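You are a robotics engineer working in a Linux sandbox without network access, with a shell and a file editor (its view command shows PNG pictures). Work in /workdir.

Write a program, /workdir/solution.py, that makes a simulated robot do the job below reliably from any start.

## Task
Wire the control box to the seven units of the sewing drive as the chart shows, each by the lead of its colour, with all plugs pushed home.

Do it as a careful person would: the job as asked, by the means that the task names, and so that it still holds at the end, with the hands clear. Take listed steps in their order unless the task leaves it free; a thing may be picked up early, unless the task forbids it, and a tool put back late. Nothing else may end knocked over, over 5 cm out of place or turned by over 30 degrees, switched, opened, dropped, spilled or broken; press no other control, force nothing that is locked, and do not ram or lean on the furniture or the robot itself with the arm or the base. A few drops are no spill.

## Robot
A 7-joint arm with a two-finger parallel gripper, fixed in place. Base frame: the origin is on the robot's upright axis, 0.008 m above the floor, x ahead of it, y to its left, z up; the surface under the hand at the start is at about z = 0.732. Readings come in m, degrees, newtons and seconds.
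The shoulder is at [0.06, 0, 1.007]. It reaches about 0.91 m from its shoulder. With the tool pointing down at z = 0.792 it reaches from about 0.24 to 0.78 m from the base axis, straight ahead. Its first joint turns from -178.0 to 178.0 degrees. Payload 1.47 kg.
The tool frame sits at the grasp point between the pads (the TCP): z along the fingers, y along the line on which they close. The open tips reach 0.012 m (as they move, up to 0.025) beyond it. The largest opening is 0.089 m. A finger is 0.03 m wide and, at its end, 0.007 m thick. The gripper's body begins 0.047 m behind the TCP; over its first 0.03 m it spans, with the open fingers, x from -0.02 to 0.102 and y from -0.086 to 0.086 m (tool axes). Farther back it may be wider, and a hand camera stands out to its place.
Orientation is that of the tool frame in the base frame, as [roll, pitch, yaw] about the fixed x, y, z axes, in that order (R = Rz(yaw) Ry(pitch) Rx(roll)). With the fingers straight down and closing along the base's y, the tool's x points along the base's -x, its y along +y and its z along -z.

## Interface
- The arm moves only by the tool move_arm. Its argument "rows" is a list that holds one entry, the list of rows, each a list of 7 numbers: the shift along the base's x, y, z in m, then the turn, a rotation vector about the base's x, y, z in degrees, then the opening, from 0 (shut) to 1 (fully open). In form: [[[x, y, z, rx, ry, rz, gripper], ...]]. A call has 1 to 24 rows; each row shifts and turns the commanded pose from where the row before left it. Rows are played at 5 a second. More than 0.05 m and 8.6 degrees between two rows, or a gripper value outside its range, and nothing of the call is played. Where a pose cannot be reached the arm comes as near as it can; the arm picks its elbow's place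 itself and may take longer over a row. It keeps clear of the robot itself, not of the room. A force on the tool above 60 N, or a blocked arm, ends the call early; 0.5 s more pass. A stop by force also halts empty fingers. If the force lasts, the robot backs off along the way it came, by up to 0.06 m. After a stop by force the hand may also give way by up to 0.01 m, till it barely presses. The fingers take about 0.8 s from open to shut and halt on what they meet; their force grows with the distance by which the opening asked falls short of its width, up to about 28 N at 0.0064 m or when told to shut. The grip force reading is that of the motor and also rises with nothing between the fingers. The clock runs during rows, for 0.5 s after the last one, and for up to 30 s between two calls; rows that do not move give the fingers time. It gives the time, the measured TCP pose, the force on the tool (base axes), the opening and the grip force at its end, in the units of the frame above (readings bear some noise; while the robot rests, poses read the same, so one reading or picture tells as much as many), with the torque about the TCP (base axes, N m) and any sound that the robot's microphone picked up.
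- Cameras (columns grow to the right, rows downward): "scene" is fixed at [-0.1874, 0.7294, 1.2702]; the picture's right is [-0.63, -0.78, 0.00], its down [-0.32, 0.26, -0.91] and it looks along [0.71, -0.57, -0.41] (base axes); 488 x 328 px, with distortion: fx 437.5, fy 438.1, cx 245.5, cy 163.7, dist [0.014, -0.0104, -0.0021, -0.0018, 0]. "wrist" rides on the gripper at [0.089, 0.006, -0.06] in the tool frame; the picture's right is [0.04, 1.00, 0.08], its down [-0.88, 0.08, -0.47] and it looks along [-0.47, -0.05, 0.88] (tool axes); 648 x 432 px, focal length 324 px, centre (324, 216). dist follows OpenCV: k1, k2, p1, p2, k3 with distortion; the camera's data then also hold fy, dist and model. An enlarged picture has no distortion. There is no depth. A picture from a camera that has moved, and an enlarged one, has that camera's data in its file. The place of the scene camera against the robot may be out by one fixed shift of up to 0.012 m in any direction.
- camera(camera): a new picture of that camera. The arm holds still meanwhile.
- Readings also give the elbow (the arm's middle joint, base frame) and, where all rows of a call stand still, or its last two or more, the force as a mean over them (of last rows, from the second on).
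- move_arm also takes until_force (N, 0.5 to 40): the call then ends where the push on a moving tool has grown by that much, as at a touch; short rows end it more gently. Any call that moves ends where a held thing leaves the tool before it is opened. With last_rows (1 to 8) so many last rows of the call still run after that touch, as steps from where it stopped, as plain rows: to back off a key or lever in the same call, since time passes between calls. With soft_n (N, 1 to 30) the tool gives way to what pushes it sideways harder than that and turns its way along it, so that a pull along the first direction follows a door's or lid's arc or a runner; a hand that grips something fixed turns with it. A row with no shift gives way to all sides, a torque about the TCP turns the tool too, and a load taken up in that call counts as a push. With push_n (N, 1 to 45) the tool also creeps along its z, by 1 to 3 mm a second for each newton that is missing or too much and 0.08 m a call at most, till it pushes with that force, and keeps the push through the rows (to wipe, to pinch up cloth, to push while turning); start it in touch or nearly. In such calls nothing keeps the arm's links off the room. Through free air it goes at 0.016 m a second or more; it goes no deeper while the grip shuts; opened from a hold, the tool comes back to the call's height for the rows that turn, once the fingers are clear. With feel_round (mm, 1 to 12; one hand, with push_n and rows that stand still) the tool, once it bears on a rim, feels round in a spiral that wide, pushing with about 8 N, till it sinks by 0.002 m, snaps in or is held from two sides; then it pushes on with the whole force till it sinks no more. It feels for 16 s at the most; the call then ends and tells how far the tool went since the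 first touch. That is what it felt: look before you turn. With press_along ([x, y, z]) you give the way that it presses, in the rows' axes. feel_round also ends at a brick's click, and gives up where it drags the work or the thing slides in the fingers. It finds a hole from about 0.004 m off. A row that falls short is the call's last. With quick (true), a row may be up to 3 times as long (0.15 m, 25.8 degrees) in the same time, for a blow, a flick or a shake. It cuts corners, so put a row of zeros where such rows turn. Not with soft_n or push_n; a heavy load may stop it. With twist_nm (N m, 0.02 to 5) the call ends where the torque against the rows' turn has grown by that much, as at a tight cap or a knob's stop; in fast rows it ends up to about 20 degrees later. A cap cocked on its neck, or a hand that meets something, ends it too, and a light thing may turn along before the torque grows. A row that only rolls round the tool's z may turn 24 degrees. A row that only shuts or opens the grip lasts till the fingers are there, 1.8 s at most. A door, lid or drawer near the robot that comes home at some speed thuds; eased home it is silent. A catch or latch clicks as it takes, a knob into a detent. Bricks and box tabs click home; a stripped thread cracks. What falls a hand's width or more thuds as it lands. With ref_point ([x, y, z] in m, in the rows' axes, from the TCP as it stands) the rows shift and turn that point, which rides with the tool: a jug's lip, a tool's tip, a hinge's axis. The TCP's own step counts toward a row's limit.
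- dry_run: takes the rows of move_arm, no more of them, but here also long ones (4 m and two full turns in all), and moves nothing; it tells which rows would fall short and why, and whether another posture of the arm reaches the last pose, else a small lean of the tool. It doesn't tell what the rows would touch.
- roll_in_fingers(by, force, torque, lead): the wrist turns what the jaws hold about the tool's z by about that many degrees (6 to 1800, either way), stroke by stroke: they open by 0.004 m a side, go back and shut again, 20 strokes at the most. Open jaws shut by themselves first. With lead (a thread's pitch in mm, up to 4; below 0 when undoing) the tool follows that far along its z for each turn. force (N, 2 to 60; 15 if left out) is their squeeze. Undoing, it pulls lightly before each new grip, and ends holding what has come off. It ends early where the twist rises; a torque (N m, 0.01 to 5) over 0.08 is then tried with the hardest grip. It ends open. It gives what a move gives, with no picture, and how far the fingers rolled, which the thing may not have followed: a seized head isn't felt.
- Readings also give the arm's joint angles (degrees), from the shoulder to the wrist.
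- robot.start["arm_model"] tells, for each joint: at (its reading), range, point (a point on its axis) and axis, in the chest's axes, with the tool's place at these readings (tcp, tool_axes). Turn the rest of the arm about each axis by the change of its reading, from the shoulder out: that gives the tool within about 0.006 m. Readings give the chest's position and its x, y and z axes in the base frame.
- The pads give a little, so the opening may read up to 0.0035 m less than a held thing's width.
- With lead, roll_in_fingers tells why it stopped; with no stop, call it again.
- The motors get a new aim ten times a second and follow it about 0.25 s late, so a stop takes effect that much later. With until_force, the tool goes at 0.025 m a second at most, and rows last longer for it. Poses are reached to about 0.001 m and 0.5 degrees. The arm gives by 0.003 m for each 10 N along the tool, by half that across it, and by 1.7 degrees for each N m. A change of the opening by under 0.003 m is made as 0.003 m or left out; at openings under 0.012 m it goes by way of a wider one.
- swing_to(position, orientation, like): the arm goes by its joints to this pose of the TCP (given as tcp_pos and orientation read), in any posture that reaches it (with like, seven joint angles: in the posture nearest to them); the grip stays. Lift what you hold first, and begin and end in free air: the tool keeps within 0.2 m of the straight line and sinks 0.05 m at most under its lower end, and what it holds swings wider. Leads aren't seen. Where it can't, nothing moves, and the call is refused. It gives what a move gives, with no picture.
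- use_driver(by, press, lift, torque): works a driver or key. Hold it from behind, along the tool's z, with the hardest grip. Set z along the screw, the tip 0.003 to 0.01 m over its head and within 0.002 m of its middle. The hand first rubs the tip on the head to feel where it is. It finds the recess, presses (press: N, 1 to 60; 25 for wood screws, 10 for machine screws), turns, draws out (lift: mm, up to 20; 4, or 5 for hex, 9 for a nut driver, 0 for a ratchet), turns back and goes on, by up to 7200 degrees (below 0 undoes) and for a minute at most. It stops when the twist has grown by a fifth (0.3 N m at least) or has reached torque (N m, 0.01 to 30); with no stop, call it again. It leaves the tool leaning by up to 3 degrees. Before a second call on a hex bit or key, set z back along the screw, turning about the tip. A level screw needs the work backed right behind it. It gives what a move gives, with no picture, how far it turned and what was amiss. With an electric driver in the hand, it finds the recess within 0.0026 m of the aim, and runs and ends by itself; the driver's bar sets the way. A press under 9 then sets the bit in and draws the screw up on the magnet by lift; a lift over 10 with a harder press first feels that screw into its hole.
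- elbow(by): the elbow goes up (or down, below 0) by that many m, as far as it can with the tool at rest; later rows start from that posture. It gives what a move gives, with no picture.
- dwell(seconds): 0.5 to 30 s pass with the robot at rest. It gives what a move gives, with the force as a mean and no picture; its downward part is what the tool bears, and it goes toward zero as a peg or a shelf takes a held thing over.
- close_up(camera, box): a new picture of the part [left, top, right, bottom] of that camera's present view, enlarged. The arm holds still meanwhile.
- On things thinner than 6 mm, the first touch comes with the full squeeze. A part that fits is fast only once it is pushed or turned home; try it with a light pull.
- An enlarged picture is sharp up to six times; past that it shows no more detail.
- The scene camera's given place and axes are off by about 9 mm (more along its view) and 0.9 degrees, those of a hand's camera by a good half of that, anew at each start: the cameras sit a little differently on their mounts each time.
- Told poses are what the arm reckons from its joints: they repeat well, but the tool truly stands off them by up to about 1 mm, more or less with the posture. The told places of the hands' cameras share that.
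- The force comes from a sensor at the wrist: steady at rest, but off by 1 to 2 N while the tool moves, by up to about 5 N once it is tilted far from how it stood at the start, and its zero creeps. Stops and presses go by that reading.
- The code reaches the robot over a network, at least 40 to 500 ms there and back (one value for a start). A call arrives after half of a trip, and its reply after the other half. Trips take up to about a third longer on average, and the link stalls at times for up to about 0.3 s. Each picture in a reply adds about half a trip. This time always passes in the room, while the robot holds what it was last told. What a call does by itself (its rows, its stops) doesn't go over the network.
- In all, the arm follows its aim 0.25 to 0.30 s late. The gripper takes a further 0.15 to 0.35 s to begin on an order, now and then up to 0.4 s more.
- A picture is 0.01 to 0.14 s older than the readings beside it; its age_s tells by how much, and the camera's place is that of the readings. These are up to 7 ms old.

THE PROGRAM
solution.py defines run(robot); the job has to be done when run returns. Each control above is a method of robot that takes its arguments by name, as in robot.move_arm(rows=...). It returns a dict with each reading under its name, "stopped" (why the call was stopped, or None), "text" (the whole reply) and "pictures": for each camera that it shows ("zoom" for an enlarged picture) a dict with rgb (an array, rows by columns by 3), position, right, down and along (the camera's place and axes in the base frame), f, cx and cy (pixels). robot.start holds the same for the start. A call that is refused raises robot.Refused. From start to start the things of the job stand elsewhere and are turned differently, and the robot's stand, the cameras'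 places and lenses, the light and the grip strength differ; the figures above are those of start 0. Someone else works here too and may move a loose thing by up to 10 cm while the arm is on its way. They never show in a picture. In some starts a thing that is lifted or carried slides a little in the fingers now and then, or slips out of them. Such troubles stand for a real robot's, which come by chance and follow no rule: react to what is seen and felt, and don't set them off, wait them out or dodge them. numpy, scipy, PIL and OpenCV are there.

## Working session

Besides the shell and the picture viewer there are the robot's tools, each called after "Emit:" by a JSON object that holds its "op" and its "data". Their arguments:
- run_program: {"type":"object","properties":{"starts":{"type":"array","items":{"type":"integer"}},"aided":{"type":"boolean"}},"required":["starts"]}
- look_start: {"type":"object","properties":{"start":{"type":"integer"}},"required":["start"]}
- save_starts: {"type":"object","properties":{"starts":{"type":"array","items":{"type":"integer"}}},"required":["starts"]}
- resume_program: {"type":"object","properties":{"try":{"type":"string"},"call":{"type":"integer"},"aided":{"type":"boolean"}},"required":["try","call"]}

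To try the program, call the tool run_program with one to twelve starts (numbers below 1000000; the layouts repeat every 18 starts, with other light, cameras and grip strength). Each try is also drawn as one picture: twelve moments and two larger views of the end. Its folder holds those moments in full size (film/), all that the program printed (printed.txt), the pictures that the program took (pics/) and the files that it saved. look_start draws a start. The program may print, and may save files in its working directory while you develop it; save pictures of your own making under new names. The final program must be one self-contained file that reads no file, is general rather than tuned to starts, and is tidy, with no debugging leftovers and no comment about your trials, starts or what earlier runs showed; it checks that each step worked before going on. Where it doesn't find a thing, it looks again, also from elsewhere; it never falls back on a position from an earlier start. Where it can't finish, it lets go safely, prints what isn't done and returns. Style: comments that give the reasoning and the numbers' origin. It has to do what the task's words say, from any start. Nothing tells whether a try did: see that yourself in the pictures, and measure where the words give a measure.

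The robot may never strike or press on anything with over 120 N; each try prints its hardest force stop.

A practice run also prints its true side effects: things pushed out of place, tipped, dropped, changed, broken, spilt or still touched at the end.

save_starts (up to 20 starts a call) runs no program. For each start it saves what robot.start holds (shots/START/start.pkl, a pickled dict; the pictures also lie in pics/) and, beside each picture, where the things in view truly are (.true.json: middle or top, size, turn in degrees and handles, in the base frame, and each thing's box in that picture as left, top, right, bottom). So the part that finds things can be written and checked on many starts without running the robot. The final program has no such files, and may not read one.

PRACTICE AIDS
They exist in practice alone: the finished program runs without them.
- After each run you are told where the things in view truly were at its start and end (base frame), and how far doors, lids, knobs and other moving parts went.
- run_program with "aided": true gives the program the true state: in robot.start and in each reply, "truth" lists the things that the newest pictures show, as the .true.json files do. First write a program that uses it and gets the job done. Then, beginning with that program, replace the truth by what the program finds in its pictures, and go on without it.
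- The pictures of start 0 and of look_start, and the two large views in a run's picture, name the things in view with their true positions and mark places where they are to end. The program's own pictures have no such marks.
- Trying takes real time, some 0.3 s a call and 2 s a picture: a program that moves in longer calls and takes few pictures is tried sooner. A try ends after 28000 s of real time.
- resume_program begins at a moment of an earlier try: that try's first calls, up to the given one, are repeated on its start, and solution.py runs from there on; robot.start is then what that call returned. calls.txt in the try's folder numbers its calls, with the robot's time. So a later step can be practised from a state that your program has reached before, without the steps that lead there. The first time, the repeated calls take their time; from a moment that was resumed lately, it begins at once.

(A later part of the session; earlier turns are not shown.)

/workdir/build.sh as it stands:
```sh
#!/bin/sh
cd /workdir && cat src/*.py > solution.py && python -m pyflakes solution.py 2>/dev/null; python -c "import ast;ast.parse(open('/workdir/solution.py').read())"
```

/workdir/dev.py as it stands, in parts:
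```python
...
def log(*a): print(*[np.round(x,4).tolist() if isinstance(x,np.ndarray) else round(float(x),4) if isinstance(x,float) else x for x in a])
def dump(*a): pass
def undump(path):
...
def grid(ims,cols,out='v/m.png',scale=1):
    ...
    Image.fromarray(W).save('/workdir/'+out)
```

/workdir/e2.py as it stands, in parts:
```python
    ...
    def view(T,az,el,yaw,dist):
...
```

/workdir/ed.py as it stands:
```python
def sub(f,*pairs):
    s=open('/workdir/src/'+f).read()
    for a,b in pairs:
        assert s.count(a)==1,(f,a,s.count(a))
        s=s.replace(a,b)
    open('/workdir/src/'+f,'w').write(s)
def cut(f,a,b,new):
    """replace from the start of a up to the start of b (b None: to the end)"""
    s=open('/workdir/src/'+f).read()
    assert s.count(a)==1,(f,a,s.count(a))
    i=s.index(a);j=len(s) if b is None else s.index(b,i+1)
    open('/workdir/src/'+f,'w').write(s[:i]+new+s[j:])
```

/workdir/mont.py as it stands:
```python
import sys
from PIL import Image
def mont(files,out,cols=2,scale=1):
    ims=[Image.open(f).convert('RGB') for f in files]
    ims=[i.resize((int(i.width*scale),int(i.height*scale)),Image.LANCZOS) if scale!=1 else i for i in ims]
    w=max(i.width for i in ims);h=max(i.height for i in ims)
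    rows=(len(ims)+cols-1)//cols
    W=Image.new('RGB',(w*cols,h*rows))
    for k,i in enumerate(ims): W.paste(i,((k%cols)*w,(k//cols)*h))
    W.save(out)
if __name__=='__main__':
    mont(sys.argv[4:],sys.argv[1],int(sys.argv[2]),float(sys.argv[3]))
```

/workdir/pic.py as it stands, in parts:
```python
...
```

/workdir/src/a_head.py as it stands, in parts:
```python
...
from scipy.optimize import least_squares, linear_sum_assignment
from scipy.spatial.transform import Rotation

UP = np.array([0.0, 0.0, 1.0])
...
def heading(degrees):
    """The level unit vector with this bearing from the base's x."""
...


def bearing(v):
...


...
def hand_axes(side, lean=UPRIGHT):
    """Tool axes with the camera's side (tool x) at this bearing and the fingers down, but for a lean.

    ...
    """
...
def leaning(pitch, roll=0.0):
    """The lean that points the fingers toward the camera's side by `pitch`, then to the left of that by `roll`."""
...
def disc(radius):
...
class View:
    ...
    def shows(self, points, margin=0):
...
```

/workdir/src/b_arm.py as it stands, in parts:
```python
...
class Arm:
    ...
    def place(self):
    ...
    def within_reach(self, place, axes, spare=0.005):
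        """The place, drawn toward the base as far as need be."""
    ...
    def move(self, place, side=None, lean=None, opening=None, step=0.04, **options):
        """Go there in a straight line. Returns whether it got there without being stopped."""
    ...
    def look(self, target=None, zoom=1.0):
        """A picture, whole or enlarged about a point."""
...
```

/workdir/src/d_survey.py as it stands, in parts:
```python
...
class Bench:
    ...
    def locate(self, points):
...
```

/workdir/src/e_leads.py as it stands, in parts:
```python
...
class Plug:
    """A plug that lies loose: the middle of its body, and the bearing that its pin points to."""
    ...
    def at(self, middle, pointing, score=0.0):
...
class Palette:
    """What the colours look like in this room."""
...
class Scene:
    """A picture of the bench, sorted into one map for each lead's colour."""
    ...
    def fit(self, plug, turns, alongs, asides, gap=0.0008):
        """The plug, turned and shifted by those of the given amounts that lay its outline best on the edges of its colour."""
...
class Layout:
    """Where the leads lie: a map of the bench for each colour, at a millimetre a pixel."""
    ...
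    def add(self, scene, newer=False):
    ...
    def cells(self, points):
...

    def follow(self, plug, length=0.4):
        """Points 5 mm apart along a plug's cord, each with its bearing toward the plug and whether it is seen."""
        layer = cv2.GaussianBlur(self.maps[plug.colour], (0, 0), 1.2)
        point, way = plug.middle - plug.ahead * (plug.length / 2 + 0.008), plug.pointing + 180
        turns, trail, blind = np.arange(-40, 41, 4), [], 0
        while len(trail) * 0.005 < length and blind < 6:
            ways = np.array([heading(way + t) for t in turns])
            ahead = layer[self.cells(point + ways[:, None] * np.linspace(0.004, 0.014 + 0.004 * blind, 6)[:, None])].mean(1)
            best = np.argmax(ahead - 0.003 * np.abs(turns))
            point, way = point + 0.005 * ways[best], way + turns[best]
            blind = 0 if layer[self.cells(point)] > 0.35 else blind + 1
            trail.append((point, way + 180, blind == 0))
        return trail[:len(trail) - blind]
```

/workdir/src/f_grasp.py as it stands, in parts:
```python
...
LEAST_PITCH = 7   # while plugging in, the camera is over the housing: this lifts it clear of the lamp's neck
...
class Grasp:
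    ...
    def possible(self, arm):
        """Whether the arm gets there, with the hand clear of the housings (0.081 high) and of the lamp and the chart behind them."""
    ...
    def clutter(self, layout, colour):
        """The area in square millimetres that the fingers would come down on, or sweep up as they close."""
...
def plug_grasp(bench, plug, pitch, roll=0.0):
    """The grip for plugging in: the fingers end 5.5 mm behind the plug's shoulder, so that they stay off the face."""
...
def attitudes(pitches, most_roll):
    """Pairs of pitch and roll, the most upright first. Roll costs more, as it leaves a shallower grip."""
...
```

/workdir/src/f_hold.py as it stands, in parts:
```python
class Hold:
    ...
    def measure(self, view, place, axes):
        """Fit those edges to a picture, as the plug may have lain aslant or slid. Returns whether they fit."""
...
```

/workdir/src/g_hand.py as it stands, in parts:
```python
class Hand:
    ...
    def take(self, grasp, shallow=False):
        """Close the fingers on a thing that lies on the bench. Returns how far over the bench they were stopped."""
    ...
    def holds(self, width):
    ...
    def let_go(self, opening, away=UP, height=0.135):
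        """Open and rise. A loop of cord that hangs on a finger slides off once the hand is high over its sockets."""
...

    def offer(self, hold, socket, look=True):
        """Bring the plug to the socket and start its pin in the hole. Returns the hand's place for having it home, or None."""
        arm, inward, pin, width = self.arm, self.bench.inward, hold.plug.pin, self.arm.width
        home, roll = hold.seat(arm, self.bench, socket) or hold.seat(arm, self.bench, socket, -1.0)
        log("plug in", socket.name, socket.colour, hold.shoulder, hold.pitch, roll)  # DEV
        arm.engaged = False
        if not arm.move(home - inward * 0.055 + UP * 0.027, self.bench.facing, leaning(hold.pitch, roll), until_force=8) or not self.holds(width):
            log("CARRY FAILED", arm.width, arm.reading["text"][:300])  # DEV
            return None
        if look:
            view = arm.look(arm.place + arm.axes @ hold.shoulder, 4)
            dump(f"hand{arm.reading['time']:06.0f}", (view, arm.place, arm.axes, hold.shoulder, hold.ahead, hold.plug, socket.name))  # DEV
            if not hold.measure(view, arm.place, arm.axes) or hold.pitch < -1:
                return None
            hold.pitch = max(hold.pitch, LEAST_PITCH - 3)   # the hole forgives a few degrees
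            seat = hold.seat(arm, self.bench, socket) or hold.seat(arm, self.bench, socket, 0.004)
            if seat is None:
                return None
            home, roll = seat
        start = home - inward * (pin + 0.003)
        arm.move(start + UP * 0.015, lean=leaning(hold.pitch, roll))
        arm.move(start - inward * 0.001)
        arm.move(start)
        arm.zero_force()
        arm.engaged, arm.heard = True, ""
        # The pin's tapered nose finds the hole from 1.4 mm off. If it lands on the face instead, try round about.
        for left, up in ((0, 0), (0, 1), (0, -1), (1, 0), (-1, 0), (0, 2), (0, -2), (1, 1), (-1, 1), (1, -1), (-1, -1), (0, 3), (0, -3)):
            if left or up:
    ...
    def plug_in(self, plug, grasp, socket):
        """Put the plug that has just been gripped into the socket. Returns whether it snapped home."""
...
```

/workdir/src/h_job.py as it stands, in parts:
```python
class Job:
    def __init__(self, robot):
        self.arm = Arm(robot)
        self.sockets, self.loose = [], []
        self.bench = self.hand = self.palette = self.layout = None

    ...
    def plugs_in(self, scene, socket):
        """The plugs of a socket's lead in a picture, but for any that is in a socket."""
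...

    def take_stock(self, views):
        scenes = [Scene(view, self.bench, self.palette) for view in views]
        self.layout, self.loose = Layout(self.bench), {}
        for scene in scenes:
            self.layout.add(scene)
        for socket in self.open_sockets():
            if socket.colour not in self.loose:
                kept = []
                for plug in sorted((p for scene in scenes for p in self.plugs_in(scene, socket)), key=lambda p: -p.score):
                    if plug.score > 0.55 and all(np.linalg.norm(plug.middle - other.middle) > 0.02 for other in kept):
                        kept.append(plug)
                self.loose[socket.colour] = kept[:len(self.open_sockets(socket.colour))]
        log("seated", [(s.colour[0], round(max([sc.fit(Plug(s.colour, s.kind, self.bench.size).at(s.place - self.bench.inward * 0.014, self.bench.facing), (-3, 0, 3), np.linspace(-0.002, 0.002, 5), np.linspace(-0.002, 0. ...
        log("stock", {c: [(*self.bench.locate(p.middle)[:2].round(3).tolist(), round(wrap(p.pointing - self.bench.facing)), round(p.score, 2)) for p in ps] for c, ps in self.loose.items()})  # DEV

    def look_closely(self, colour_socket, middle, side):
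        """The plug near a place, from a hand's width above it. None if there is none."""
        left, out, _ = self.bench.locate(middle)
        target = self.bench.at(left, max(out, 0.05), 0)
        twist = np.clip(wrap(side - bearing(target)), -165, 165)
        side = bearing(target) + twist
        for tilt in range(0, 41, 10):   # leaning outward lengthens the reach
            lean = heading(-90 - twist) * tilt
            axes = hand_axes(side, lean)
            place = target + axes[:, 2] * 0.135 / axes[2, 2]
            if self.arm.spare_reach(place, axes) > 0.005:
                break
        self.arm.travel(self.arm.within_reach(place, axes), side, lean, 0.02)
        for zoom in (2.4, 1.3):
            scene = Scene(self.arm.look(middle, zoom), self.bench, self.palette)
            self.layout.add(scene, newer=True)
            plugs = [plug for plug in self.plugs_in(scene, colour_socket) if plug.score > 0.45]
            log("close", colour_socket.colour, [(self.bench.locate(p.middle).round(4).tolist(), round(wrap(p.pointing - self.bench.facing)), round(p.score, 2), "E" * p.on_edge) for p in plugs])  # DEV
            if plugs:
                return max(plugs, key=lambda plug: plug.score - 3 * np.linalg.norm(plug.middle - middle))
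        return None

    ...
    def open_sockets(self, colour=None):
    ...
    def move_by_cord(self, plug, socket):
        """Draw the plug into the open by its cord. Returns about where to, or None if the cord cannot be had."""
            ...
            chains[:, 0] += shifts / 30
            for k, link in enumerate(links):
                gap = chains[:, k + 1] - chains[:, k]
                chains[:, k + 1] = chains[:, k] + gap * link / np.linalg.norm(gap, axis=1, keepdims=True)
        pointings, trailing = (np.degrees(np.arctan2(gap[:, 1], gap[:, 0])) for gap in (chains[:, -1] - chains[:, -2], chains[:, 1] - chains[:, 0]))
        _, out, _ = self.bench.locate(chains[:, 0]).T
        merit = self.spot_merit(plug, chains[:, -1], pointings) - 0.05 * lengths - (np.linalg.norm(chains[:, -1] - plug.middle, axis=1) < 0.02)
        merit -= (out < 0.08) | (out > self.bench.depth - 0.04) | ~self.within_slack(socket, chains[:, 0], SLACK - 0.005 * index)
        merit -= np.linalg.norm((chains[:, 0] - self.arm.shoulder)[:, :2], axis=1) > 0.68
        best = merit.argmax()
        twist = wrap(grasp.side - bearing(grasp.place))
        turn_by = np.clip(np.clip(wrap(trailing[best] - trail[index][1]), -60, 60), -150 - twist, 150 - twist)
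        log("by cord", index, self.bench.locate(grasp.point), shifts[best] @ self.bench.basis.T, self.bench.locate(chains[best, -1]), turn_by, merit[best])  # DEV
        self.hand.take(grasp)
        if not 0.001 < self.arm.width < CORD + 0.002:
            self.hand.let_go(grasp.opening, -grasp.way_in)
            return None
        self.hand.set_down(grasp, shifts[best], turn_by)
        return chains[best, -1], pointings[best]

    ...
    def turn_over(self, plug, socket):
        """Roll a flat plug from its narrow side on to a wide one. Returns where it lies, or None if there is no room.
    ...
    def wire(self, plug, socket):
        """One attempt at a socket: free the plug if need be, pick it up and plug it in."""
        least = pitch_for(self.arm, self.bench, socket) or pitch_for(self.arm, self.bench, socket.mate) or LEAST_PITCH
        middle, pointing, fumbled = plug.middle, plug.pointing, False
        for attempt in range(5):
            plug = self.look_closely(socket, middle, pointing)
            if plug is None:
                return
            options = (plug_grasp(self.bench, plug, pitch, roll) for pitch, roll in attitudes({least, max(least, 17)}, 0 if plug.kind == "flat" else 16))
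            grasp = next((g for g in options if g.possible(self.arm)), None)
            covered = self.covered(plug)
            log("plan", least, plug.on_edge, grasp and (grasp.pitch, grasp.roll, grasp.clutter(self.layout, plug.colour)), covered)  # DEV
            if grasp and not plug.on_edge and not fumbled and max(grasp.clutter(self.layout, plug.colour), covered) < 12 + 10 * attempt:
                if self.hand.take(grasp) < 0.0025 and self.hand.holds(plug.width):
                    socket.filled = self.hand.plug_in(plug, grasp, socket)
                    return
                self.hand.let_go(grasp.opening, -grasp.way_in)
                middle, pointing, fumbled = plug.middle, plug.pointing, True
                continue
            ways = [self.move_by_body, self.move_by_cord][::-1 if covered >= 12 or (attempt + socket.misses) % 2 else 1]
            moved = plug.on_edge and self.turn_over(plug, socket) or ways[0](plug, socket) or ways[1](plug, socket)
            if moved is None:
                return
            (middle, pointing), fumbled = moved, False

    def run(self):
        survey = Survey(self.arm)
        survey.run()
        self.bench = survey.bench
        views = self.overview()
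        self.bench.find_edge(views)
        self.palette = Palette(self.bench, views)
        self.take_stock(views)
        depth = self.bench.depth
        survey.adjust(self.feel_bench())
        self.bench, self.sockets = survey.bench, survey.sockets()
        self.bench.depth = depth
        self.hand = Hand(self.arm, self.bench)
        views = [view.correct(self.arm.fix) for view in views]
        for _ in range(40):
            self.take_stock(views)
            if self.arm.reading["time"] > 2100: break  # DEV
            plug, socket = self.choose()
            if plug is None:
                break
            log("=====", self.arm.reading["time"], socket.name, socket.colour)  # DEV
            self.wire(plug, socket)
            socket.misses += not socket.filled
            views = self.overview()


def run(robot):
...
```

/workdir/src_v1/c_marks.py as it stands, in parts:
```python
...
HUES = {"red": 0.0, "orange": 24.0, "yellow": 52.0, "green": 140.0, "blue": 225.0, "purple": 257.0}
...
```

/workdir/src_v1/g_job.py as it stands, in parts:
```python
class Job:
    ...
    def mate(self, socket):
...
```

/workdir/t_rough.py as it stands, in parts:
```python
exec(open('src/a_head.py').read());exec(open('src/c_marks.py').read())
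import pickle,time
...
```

View /workdir/v/m.png

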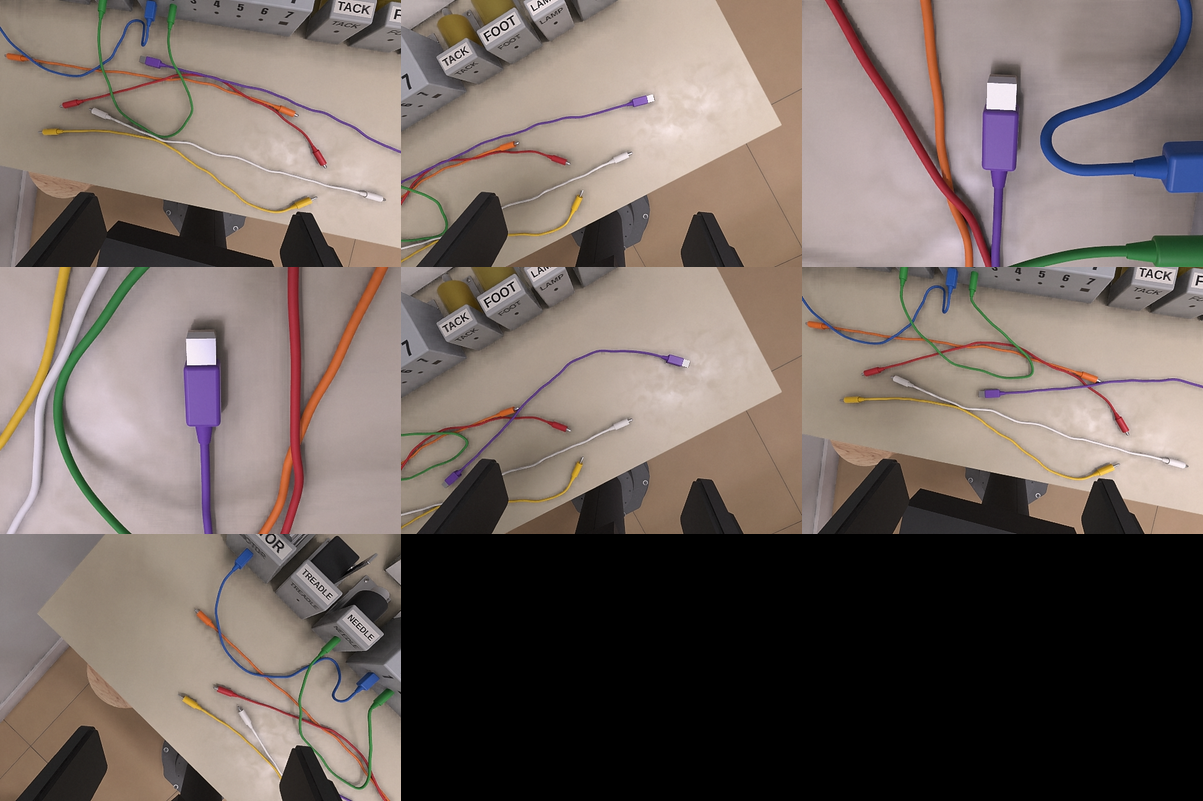

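```bash
cd /workdir && grep -l 'CARRY FAILED' runs/020_start*/log.txt; grep -B14 -A14 '^CARRY FAILED' runs/020_start5/log.txt | head -16 | cut -c1-220; python3 pic.py 020_start5 50 190 3 0.62
```

```text
runs/020_start0/log.txt
runs/020_start13/log.txt
[('30', '53.2', '040_wrist.png'), ('32', '56.3', '042_wrist.png'), ('34', '59.6', '045_wrist.png'), ('40', '76.0', '053_zoom.png'), ('56', '112.5', '074_zoom.png'), ('70', '144.3', '091_zoom.png'), ('71', '145.1', '092_zoom.png'), ('75', '154.6', '097_wrist.png'), ('77', '157.7', '099_wrist.png'), ('79', '160.9', '101_wrist.png'), ('81', '168.6', '104_zoom.png'), ('90', '186.4', '115_zoom.png')]
```

View /workdir/v/m.png

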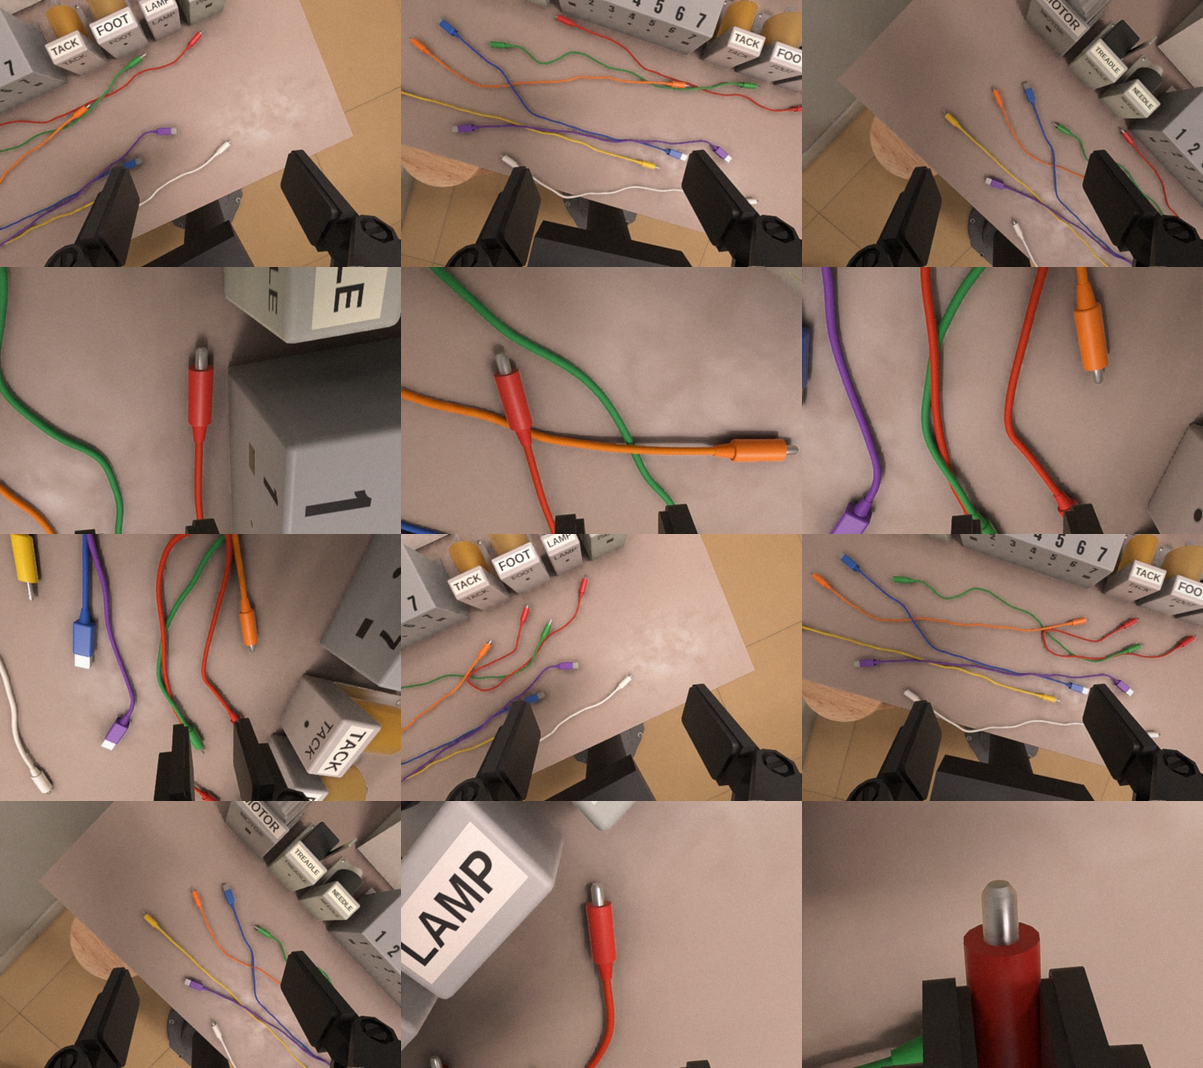

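```bash
cd /workdir && grep -v '^    \|^profile\|^seated\|^stock' runs/020_start5/log.txt | sed -n 14,26p | cut -c1-200; grep -B22 '^CARRY FAILED' runs/020_start13/log.txt | head -23 | cut -c1-220; python3 pic.py 020_start13 50 190 3 0.62
```

```text
close red [([0.1159, 0.0136, 0.006], 84, 0.93, '')]
plan 7 False None 0
by cord 28 [-0.0447, 0.0459, 0.0022] [-0.0633, 0.1897, 0.0] [-0.0428, 0.0831, 0.006] -41.9923 -0.0348
take 0 -12 False height 0.0021 width 0.002 wanted 0.0075
close red [([-0.009, 0.1038, 0.006], 39, 0.95, '')]
plan 7 False (7, 0, 124) 4
by cord 4 [-0.0382, 0.1403, 0.0022] [-0.1708, -0.0569, 0.0] [-0.1644, 0.0979, 0.006] 60.0 0.021
take 0 0 False height 0.0006 width 0.0026 wanted 0.0075
close red []
close red []
===== 160.6 the unit for port 4 red
close red [([-0.3491, 0.038, 0.006], -39, 0.95, '')]
plan 7 False (7, 0, 2) 1
    mv 113.2 [0.3393, 0.5239, 0.7765] [179.9, 0.2, 105.0] F [0.0, -0.1, 0.0] w 0.0187 [50, 38, 15, 97, -13, 46, -35] {'until_force': 3}  
    mv 114.7 [0.3396, 0.5235, 0.7765] [179.9, -0.1, 105.0] F [0.1, 0.0, 0.0] w 0.0112 [49, 38, 15, 97, -13, 46, -35]   
take 0 0 True height 0.0052 width 0.0112 wanted 0.0114
    mv 116.5 [0.3396, 0.5239, 0.7985] [179.9, -0.1, 105.0] F [0.3, 0.1, -0.3] w 0.0112 [50, 36, 14, 97, -11, 48, -36] {'until_force': 8}  
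    mv 120.8 [0.2572, 0.5215, 0.7982] [179.7, -0.1, 125.1] F [0.1, -0.1, 0.0] w 0.0112 [52, 30, 20, 107, -14, 45, -46] {'until_force': 8}  
    mv 122.6 [0.2573, 0.5217, 0.7775] [179.8, -0.1, 125.1] F [-0.1, -0.1, 0.0] w 0.0112 [52, 33, 19, 107, -15, 42, -46] {'until_force': 3}  
    mv 124.1 [0.2573, 0.5217, 0.7776] [179.8, -0.1, 125.1] F [-0.1, -0.1, 0.0] w 0.022 [52, 33, 19, 107, -15, 42, -46]   
    mv 126.3 [0.2568, 0.5221, 0.8073] [179.7, -0.1, 125.1] F [0.3, 0.0, -0.2] w 0.022 [51, 30, 20, 107, -14, 46, -46] {'until_force': 5}  
    mv 130.2 [0.2569, 0.5223, 0.8819] [179.7, -0.1, 125.1] F [0.1, -0.2, 0.1] w 0.022 [49, 23, 23, 103, -10, 56, -49] {'until_force': 5}  
    mv 131.8 [0.257, 0.5222, 0.8816] [-179.8, -0.3, 125.1] F [0.0, -0.2, 0.0] w 0.0191 [49, 23, 23, 103, -10, 56, -49]   
close green [([0.1117, 0.1276, 0.006], 79, 0.89, '')]
plan 7 False (7, 0, 0) 0
    mv 133.8 [0.2642, 0.515, 0.8472] [179.9, -7.0, 124.0] F [0.1, 0.0, 0.1] w 0.0191 [44, 23, 24, 111, -5, 44, -54]   
    mv 135.0 [0.2639, 0.5151, 0.8172] [179.9, -7.0, 124.0] F [-0.1, -0.2, -0.1] w 0.0191 [45, 26, 23, 112, -7, 40, -53]   
    mv 136.1 [0.2639, 0.5158, 0.7978] [179.9, -7.0, 124.0] F [0.0, -0.3, -0.3] w 0.0191 [46, 29, 23, 112, -8, 38, -53]   
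    mv 138.2 [0.2641, 0.5156, 0.7735] [179.9, -6.9, 124.0] F [-0.2, -0.2, 0.5] w 0.0191 [46, 32, 22, 112, -9, 35, -52] {'until_force': 3} stopped in row 2: the force on the tool changed by 
    mv 139.3 [0.2642, 0.5156, 0.7735] [179.9, -7.0, 124.0] F [0.1, 0.0, 0.4] w 0.0191 [46, 32, 22, 112, -9, 34, -52]   
    mv 141.1 [0.2642, 0.5156, 0.7735] [179.9, -7.0, 124.0] F [0.0, -0.2, 0.1] w 0.0112 [46, 32, 22, 112, -9, 34, -52]   
take 7 0 False height 0.0006 width 0.0112 wanted 0.0114
    mv 144.5 [0.2638, 0.5154, 0.834] [179.9, -7.0, 124.0] F [0.1, -0.4, -0.2] w 0.0112 [44, 25, 24, 111, -6, 42, -53] {'until_force': 8}  
plug in the unit for port 2 green [0.0206, -0.0, 0.0241] 7 0.0
    mv 149.0 [0.2538, 0.5924, 0.8352] [178.9, -6.9, 55.9] F [3.9, -2.3, -0.8] w 0.0112 [67, 33, 7, 95, -10, 46, 23] {'until_force': 8} stopped in row 12: the force on the tool changed b 
CARRY FAILED 0.0112 time: 149.0
[('32', '51.4', '040_wrist.png'), ('34', '54.3', '042_wrist.png'), ('36', '57.3', '045_wrist.png'), ('42', '72.2', '053_zoom.png'), ('58', '107.4', '074_zoom.png'), ('71', '132.1', '090_zoom.png'), ('92', '172.2', '115_wrist.png'), ('94', '175.2', '117_wrist.png'), ('96', '178.2', '120_wrist.png'), ('98', '183.1', '122_zoom.png'), ('99', '183.7', '123_zoom.png'), ('102', '187.5', '126_wrist.png')]
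```

View /workdir/v/m.png

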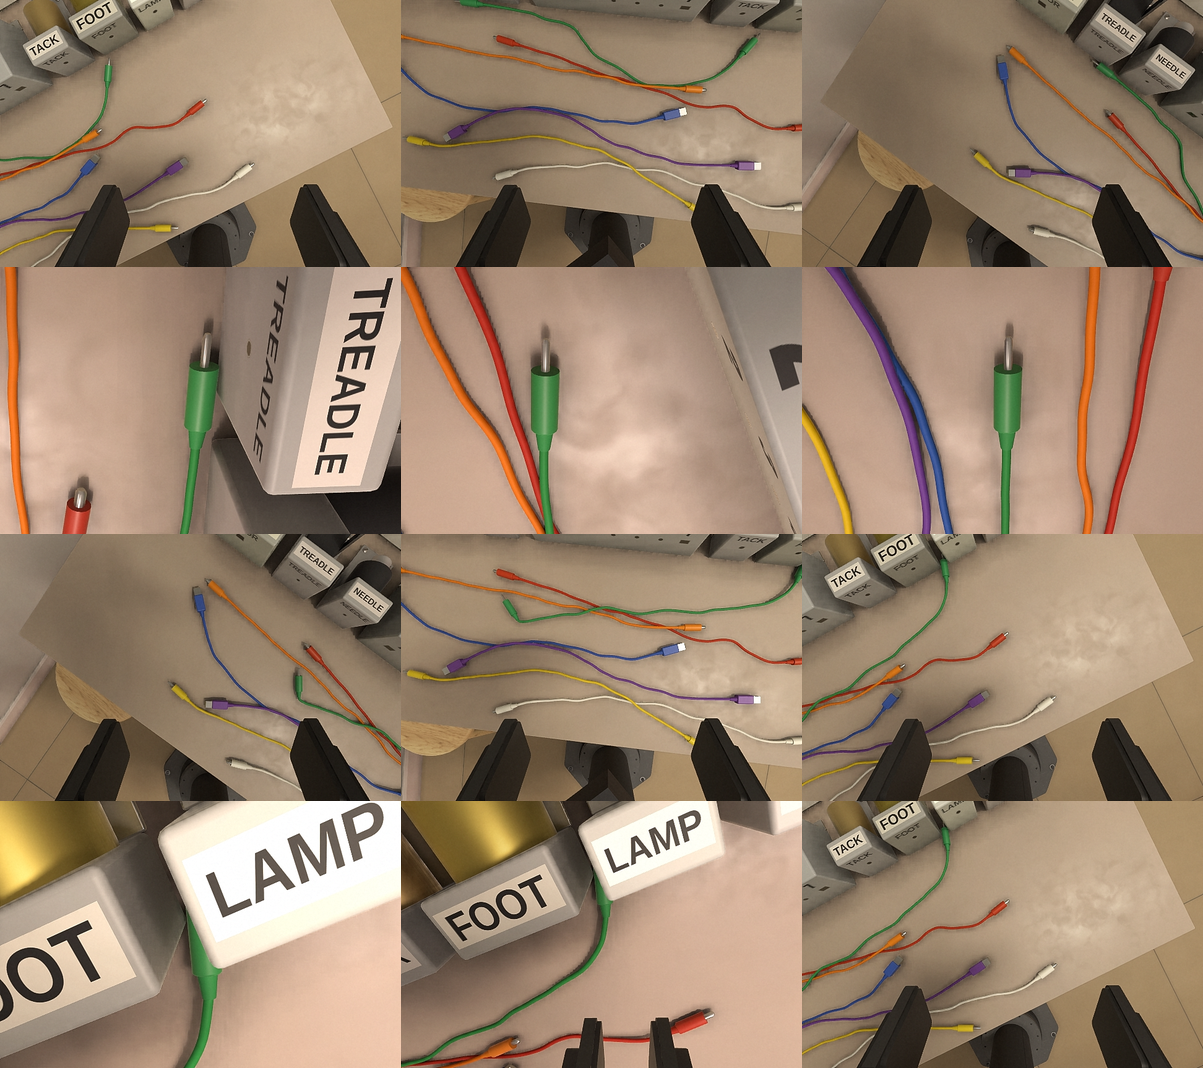

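```bash
cd /workdir && cat > /tmp/e.py <<'E'
from ed import *
sub('e_leads.py',("""    def follow(self, plug, length=0.4):
""",'''    def far_end(self, colour, start):
        """Where a lead is last seen, going along it from near `start`, and its bearing there. None if it is not seen."""
        seen = cv2.morphologyEx((self.maps[colour] > 0.5).astype(np.uint8), cv2.MORPH_OPEN, np.ones((2, 2))) > 0
        # Widened by 8 mm, the track bridges other leads that lie across it.
        _, pieces = cv2.connectedComponents(cv2.dilate(seen.astype(np.uint8), disc(8)))
        track = (pieces == np.bincount(pieces[seen], minlength=1).argmax()).astype(np.uint8)
        seen &= track > 0
        if seen.sum() < 200:
            return None
        points, reached, steps = self.grid[seen], np.zeros_like(track), 0
        reached[self.cells(points[np.linalg.norm(points - start, axis=1).argmin()])] = 1
        while not reached[seen].all():
            steps, reached = steps + (reached[seen] == 0), cv2.dilate(reached, disc(3)) & track
        end = points[steps.argmax()]
        return end, bearing(end - points[np.linalg.norm(points - end, axis=1) < 0.03].mean(0))

    def follow(self, plug, length=0.4):
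'''))
sub('h_job.py',
("        self.sockets, self.loose = [], []\n","        self.sockets, self.loose, self.mistaken = [], {}, []\n"))
cut('h_job.py',"        for socket in self.open_sockets():\n            if socket.colour not in self.loose:","        log(\"stock\"",'''        for socket in self.sockets:
            if socket.filled:
                self.check_seated(socket, scenes)
        for colour, socket in {s.colour: s for s in self.open_sockets()}.items():
            kept, wanted = [], len(self.open_sockets(colour))
            for plug in sorted((p for scene in scenes for p in self.plugs_in(scene, socket)), key=lambda p: -p.score):
                if plug.score > 0.55 and all(np.linalg.norm(plug.middle - p.middle) > 0.02 for p in kept + self.mistaken if p.colour == colour):
                    kept.append(plug)
            if len(kept) < wanted:
                # A plug that is in a gap, under other leads or over the edge is where its cord ends.
                end = self.layout.far_end(colour, kept[0].middle if kept else socket.mate.place)
                if end:
                    kept.append(Plug(colour, socket.kind, self.bench.size).at(*end))
            self.loose[colour] = kept[:wanted]
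''')
sub('h_job.py',("    def take_stock(self, views):\n",'''    def check_seated(self, socket, scenes):
        """A tug on a cord may have pulled its plug out again."""
        home = Plug(socket.colour, socket.kind, self.bench.size).at(socket.place - self.bench.inward * 0.014 * self.bench.size, self.bench.facing)
        fits = [scene.fit(home, (-2, 0, 2), np.arange(-0.012, 0.0031, 0.0005), np.linspace(-0.002, 0.002, 9))
                for scene in scenes if scene.view.shows(socket.place, 5)]
        log("seated", socket.name, socket.colour, [(round(f.score, 2), round((f.middle - home.middle) @ home.ahead * 1e3, 1)) for f in fits])  # DEV

    def take_stock(self, views):
'''),
("""        target = self.bench.at(left, max(out, 0.05), 0)
""","""        # The camera stands 0.089 from the hand's axis. From behind the faces it would not see the bench before them.
        target = self.bench.at(left, max(out, 0.05, 0.082 * heading(side) @ self.bench.inward), 0)
"""),
("""        merit -= np.linalg.norm((chains[:, 0] - self.arm.shoulder)[:, :2], axis=1) > 0.68
""","""        merit -= np.linalg.norm((chains[:, 0] - self.arm.shoulder)[:, :2], axis=1) > 0.68
        # The rest of the cord is stiff enough to shove the other plug about, and a plug in a gap only comes straight out.
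        merit -= (0.05 if socket.mate.filled else 0.2) * np.maximum(0, -shifts @ heading(trail[min(index + 10, len(trail) - 1)][1]))
        if self.bench.locate(plug.shoulder + plug.ahead * plug.pin)[1] < 0 < plug.ahead @ self.bench.inward - 0.5:
            merit -= np.abs(shifts @ self.bench.left)
"""))
cut('h_job.py',"        middle, pointing, fumbled = plug.middle, plug.pointing, False\n        for attempt","    def run(self):",'''        seen, fumbled = self.look_closely(socket, plug.middle, plug.pointing), False
        if seen is None:
            self.mistaken.append(plug)
            moved = self.move_by_cord(plug, socket)
            seen = moved and self.look_closely(socket, *moved)
        for attempt in range(5):
            if seen is None:
                return
            plug = seen
            options = (plug_grasp(self.bench, plug, pitch, roll) for pitch, roll in attitudes({least, max(least, 17)}, 0 if plug.kind == "flat" else 16))
            grasp = next((g for g in options if g.possible(self.arm)), None)
            covered = self.covered(plug)
            log("plan", least, plug.on_edge, grasp and (grasp.pitch, grasp.roll, grasp.clutter(self.layout, plug.colour)), covered)  # DEV
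            if grasp and not plug.on_edge and not fumbled and max(grasp.clutter(self.layout, plug.colour) - 12, covered) < 12 + 10 * attempt:
                if self.hand.take(grasp) < 0.0025 and self.hand.holds(plug.width):
                    socket.filled = self.hand.plug_in(plug, grasp, socket)
                    return
                self.hand.let_go(grasp.opening, -grasp.way_in)
                moved, fumbled = (plug.middle, plug.pointing), True
            else:
                ways = [self.move_by_body, self.move_by_cord][::-1 if covered >= 12 or (attempt + socket.misses) % 3 == 2 else 1]
                moved, fumbled = plug.on_edge and self.turn_over(plug, socket) or ways[0](plug, socket) or ways[1](plug, socket), False
            seen = moved and self.look_closely(socket, *moved)

''')
sub('h_job.py',("""            if self.arm.reading["time"] > 2100: break  # DEV
""","""            dump(f"stock{self.arm.reading['time']:06.0f}", (views, self.bench, self.palette, [(s.name, s.place, s.colour, s.kind, s.filled) for s in self.sockets]))  # DEV
            if self.arm.reading["time"] > 2100: break  # DEV
"""))
sub('g_hand.py',("    def offer(self, hold, socket, look=True):\n",'''    def carry(self, place, lean):
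        """Bring the plug there, pointing at the faces. If a loop catches on it, try again high up, where that slides off."""
        arm = self.arm
        start, side = arm.aim, arm.side
        if arm.move(place, self.bench.facing, lean, until_force=8):
            return True
        log("CARRY HIGH", arm.width, arm.force)  # DEV
        arm.move((start + arm.aim) / 2, (side + arm.side) / 2, until_force=12)
        arm.move(arm.within_reach(arm.aim + UP * 0.13, arm.aim_axes), until_force=5)
        above = arm.within_reach(np.array([*place[:2], arm.aim[2]]), hand_axes(self.bench.facing, lean))
        return arm.move(above, self.bench.facing, lean, until_force=7) and arm.move(place, until_force=7)

    def offer(self, hold, socket):
'''),
("""        if not arm.move(home - inward * 0.055 + UP * 0.027, self.bench.facing, leaning(hold.pitch, roll), until_force=8) or not self.holds(width):
            log("CARRY FAILED", arm.width, arm.reading["text"][:300])  # DEV
""","""        if not self.carry(home - inward * 0.055 + UP * 0.027, leaning(hold.pitch, roll)) or not self.holds(width):
            log("CARRY FAILED", arm.width, arm.reading["stopped"])  # DEV
"""))
cut('g_hand.py',"        if look:\n","        start = home - inward * (pin + 0.003)",'''        view = arm.look(arm.place + arm.axes @ hold.shoulder, 4)
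        dump(f"hand{arm.reading['time']:06.0f}", (view, arm.place, arm.axes, hold.shoulder, hold.ahead, hold.plug, socket.name))  # DEV
        if not hold.measure(view, arm.place, arm.axes) or hold.pitch < -1:
            return None
        hold.pitch = max(hold.pitch, LEAST_PITCH - 3)   # the hole forgives a few degrees
        seat = hold.seat(arm, self.bench, socket) or hold.seat(arm, self.bench, socket, 0.004)
        if seat is None:
            return None
        home, roll = seat
''')
E
python3 -c "import sys;sys.path.insert(0,'.');exec(open('/tmp/e.py').read())"; ./build.sh; python3 -c "import solution"; cat > t25.py <<'E'
exec(open('dev.py').read())
import os
err=[]
for k in range(0,18,2):
    V,b,fix,P,C=undump(f'data/{k}/over.pkl')[:5]
    b.size=1.;b.depth=.333
    pal=Palette(b,V);L=Layout(b)
    for v in V: L.add(Scene(v,b,pal))
    if k==0: print(P[0])
    out=[]
    for c in (*HUES,'white'):
        ps=[p for p in P if c in p['name']]
        if len(ps)<2: continue
        t=time.time()
        for i in (0,1):
            e=L.far_end(c,np.array(ps[i]['centre']))
            out.append((c[0],None if e is None else round(np.linalg.norm((e[0]-ps[1-i]['centre'])[:2])*1e3)))
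    print(k,out,round(time.time()-t,2))
E
python3 t25.py
```

```text
{'name': 'blue plug', 'centre': [0.523, 0.527, 0.738], 'size': [0.014, 0.012, 0.049], 'yaw': 4.0, 'tilt': 90, 'foot_top_z': [0.732, 0.744]}
0 [('r', 13), ('r', 14), ('y', 11), ('y', 12), ('g', 11), ('g', 205), ('b', 179), ('b', 18), ('w', 15), ('w', 12)] 0.21
2 [('r', 14), ('r', 19), ('y', 9), ('y', 13), ('g', 9), ('g', 12), ('b', 12), ('b', 15), ('w', 29), ('w', 33)] 0.2
4 [('r', 11), ('r', 16), ('y', 11), ('y', 16), ('g', 10), ('g', 12), ('b', 260), ('b', 15), ('w', 203), ('w', 15)] 0.12
6 [('r', 12), ('r', 13), ('y', 317), ('y', 15), ('g', 11), ('g', 13), ('b', 379), ('b', 12), ('w', 16), ('w', 20)] 0.23
8 [('r', 14), ('r', 20), ('y', 11), ('y', 13), ('g', 10), ('g', 12), ('b', 12), ('b', 14), ('w', 19), ('w', 147)] 0.14
10 [('r', 14), ('r', 16), ('y', 12), ('y', 15), ('g', 13), ('g', 255), ('b', 14), ('b', 16), ('w', 16), ('w', 15)] 0.2
12 [('r', 12), ('r', 17), ('y', 12), ('y', 16), ('g', 14), ('g', 11), ('b', 93), ('b', 16), ('w', 17), ('w', 13)] 0.21
14 [('r', 12), ('r', 15), ('y', 13), ('y', 13), ('g', 11), ('g', 11), ('b', 14), ('b', 14), ('w', 20), ('w', 154)] 0.14
16 [('r', 14), ('r', 15), ('y', 14), ('y', 17), ('g', 13), ('g', 13), ('b', 13), ('b', 200), ('w', 13), ('w', 16)] 0.2
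```

```bash
cd /workdir && cat > /tmp/e.py <<'E'
from ed import *
cut('e_leads.py',"        seen = cv2.morphologyEx((self.maps[colour] > 0.5)","        return end, bearing(end",'''        seen = cv2.morphologyEx((self.maps[colour] > 0.5).astype(np.uint8), cv2.MORPH_OPEN, np.ones((2, 2)))
        _, pieces = cv2.connectedComponents(seen)
        points = self.grid[::2, ::2][((seen > 0) & (np.bincount(pieces.ravel())[pieces] > 60))[::2, ::2]]
        if len(points) < 40:
            return None
        # Jumps of up to 7 cm bridge other leads that lie along it, but cost more than keeping to the cord.
        gaps = np.linalg.norm(points[:, None] - points, axis=2)
        ways = dijkstra(gaps ** 1.2 * (gaps < 0.07), indices=np.linalg.norm(points - start, axis=1).argmin())
        end = points[np.where(np.isfinite(ways), ways, 0).argmax()]
''')
sub('a_head.py',("from scipy.spatial","from scipy.sparse.csgraph import dijkstra\nfrom scipy.spatial"))
E
python3 -c "import sys;sys.path.insert(0,'.');exec(open('/tmp/e.py').read())"; ./build.sh; python3 t25.py
```

```text
{'name': 'blue plug', 'centre': [0.523, 0.527, 0.738], 'size': [0.014, 0.012, 0.049], 'yaw': 4.0, 'tilt': 90, 'foot_top_z': [0.732, 0.744]}
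0 [('r', 13), ('r', 16), ('y', 10), ('y', 15), ('g', 10), ('g', 13), ('b', 14), ('b', 17), ('w', 14), ('w', 13)] 0.05
2 [('r', 14), ('r', 19), ('y', 13), ('y', 13), ('g', 11), ('g', 11), ('b', 14), ('b', 15), ('w', 28), ('w', 34)] 0.09
4 [('r', 13), ('r', 16), ('y', 10), ('y', 17), ('g', 9), ('g', 13), ('b', 260), ('b', 361), ('w', 203), ('w', 418)] 0.04
6 [('r', 13), ('r', 13), ('y', 15), ('y', 14), ('g', 11), ('g', 12), ('b', 9), ('b', 12), ('w', 16), ('w', 20)] 0.05
8 [('r', 13), ('r', 20), ('y', 11), ('y', 13), ('g', 9), ('g', 13), ('b', 14), ('b', 12), ('w', 20), ('w', 14)] 0.06
10 [('r', 13), ('r', 16), ('y', 12), ('y', 15), ('g', 12), ('g', 13), ('b', 12), ('b', 16), ('w', 17), ('w', 15)] 0.07
12 [('r', 13), ('r', 16), ('y', 11), ('y', 16), ('g', 15), ('g', 11), ('b', 11), ('b', 16), ('w', 20), ('w', 12)] 0.09
14 [('r', 14), ('r', 16), ('y', 13), ('y', 14), ('g', 11), ('g', 11), ('b', 14), ('b', 15), ('w', 452), ('w', 154)] 0.04
16 [('r', 13), ('r', 15), ('y', 14), ('y', 17), ('g', 13), ('g', 13), ('b', 13), ('b', 17), ('w', 15), ('w', 15)] 0.04
```

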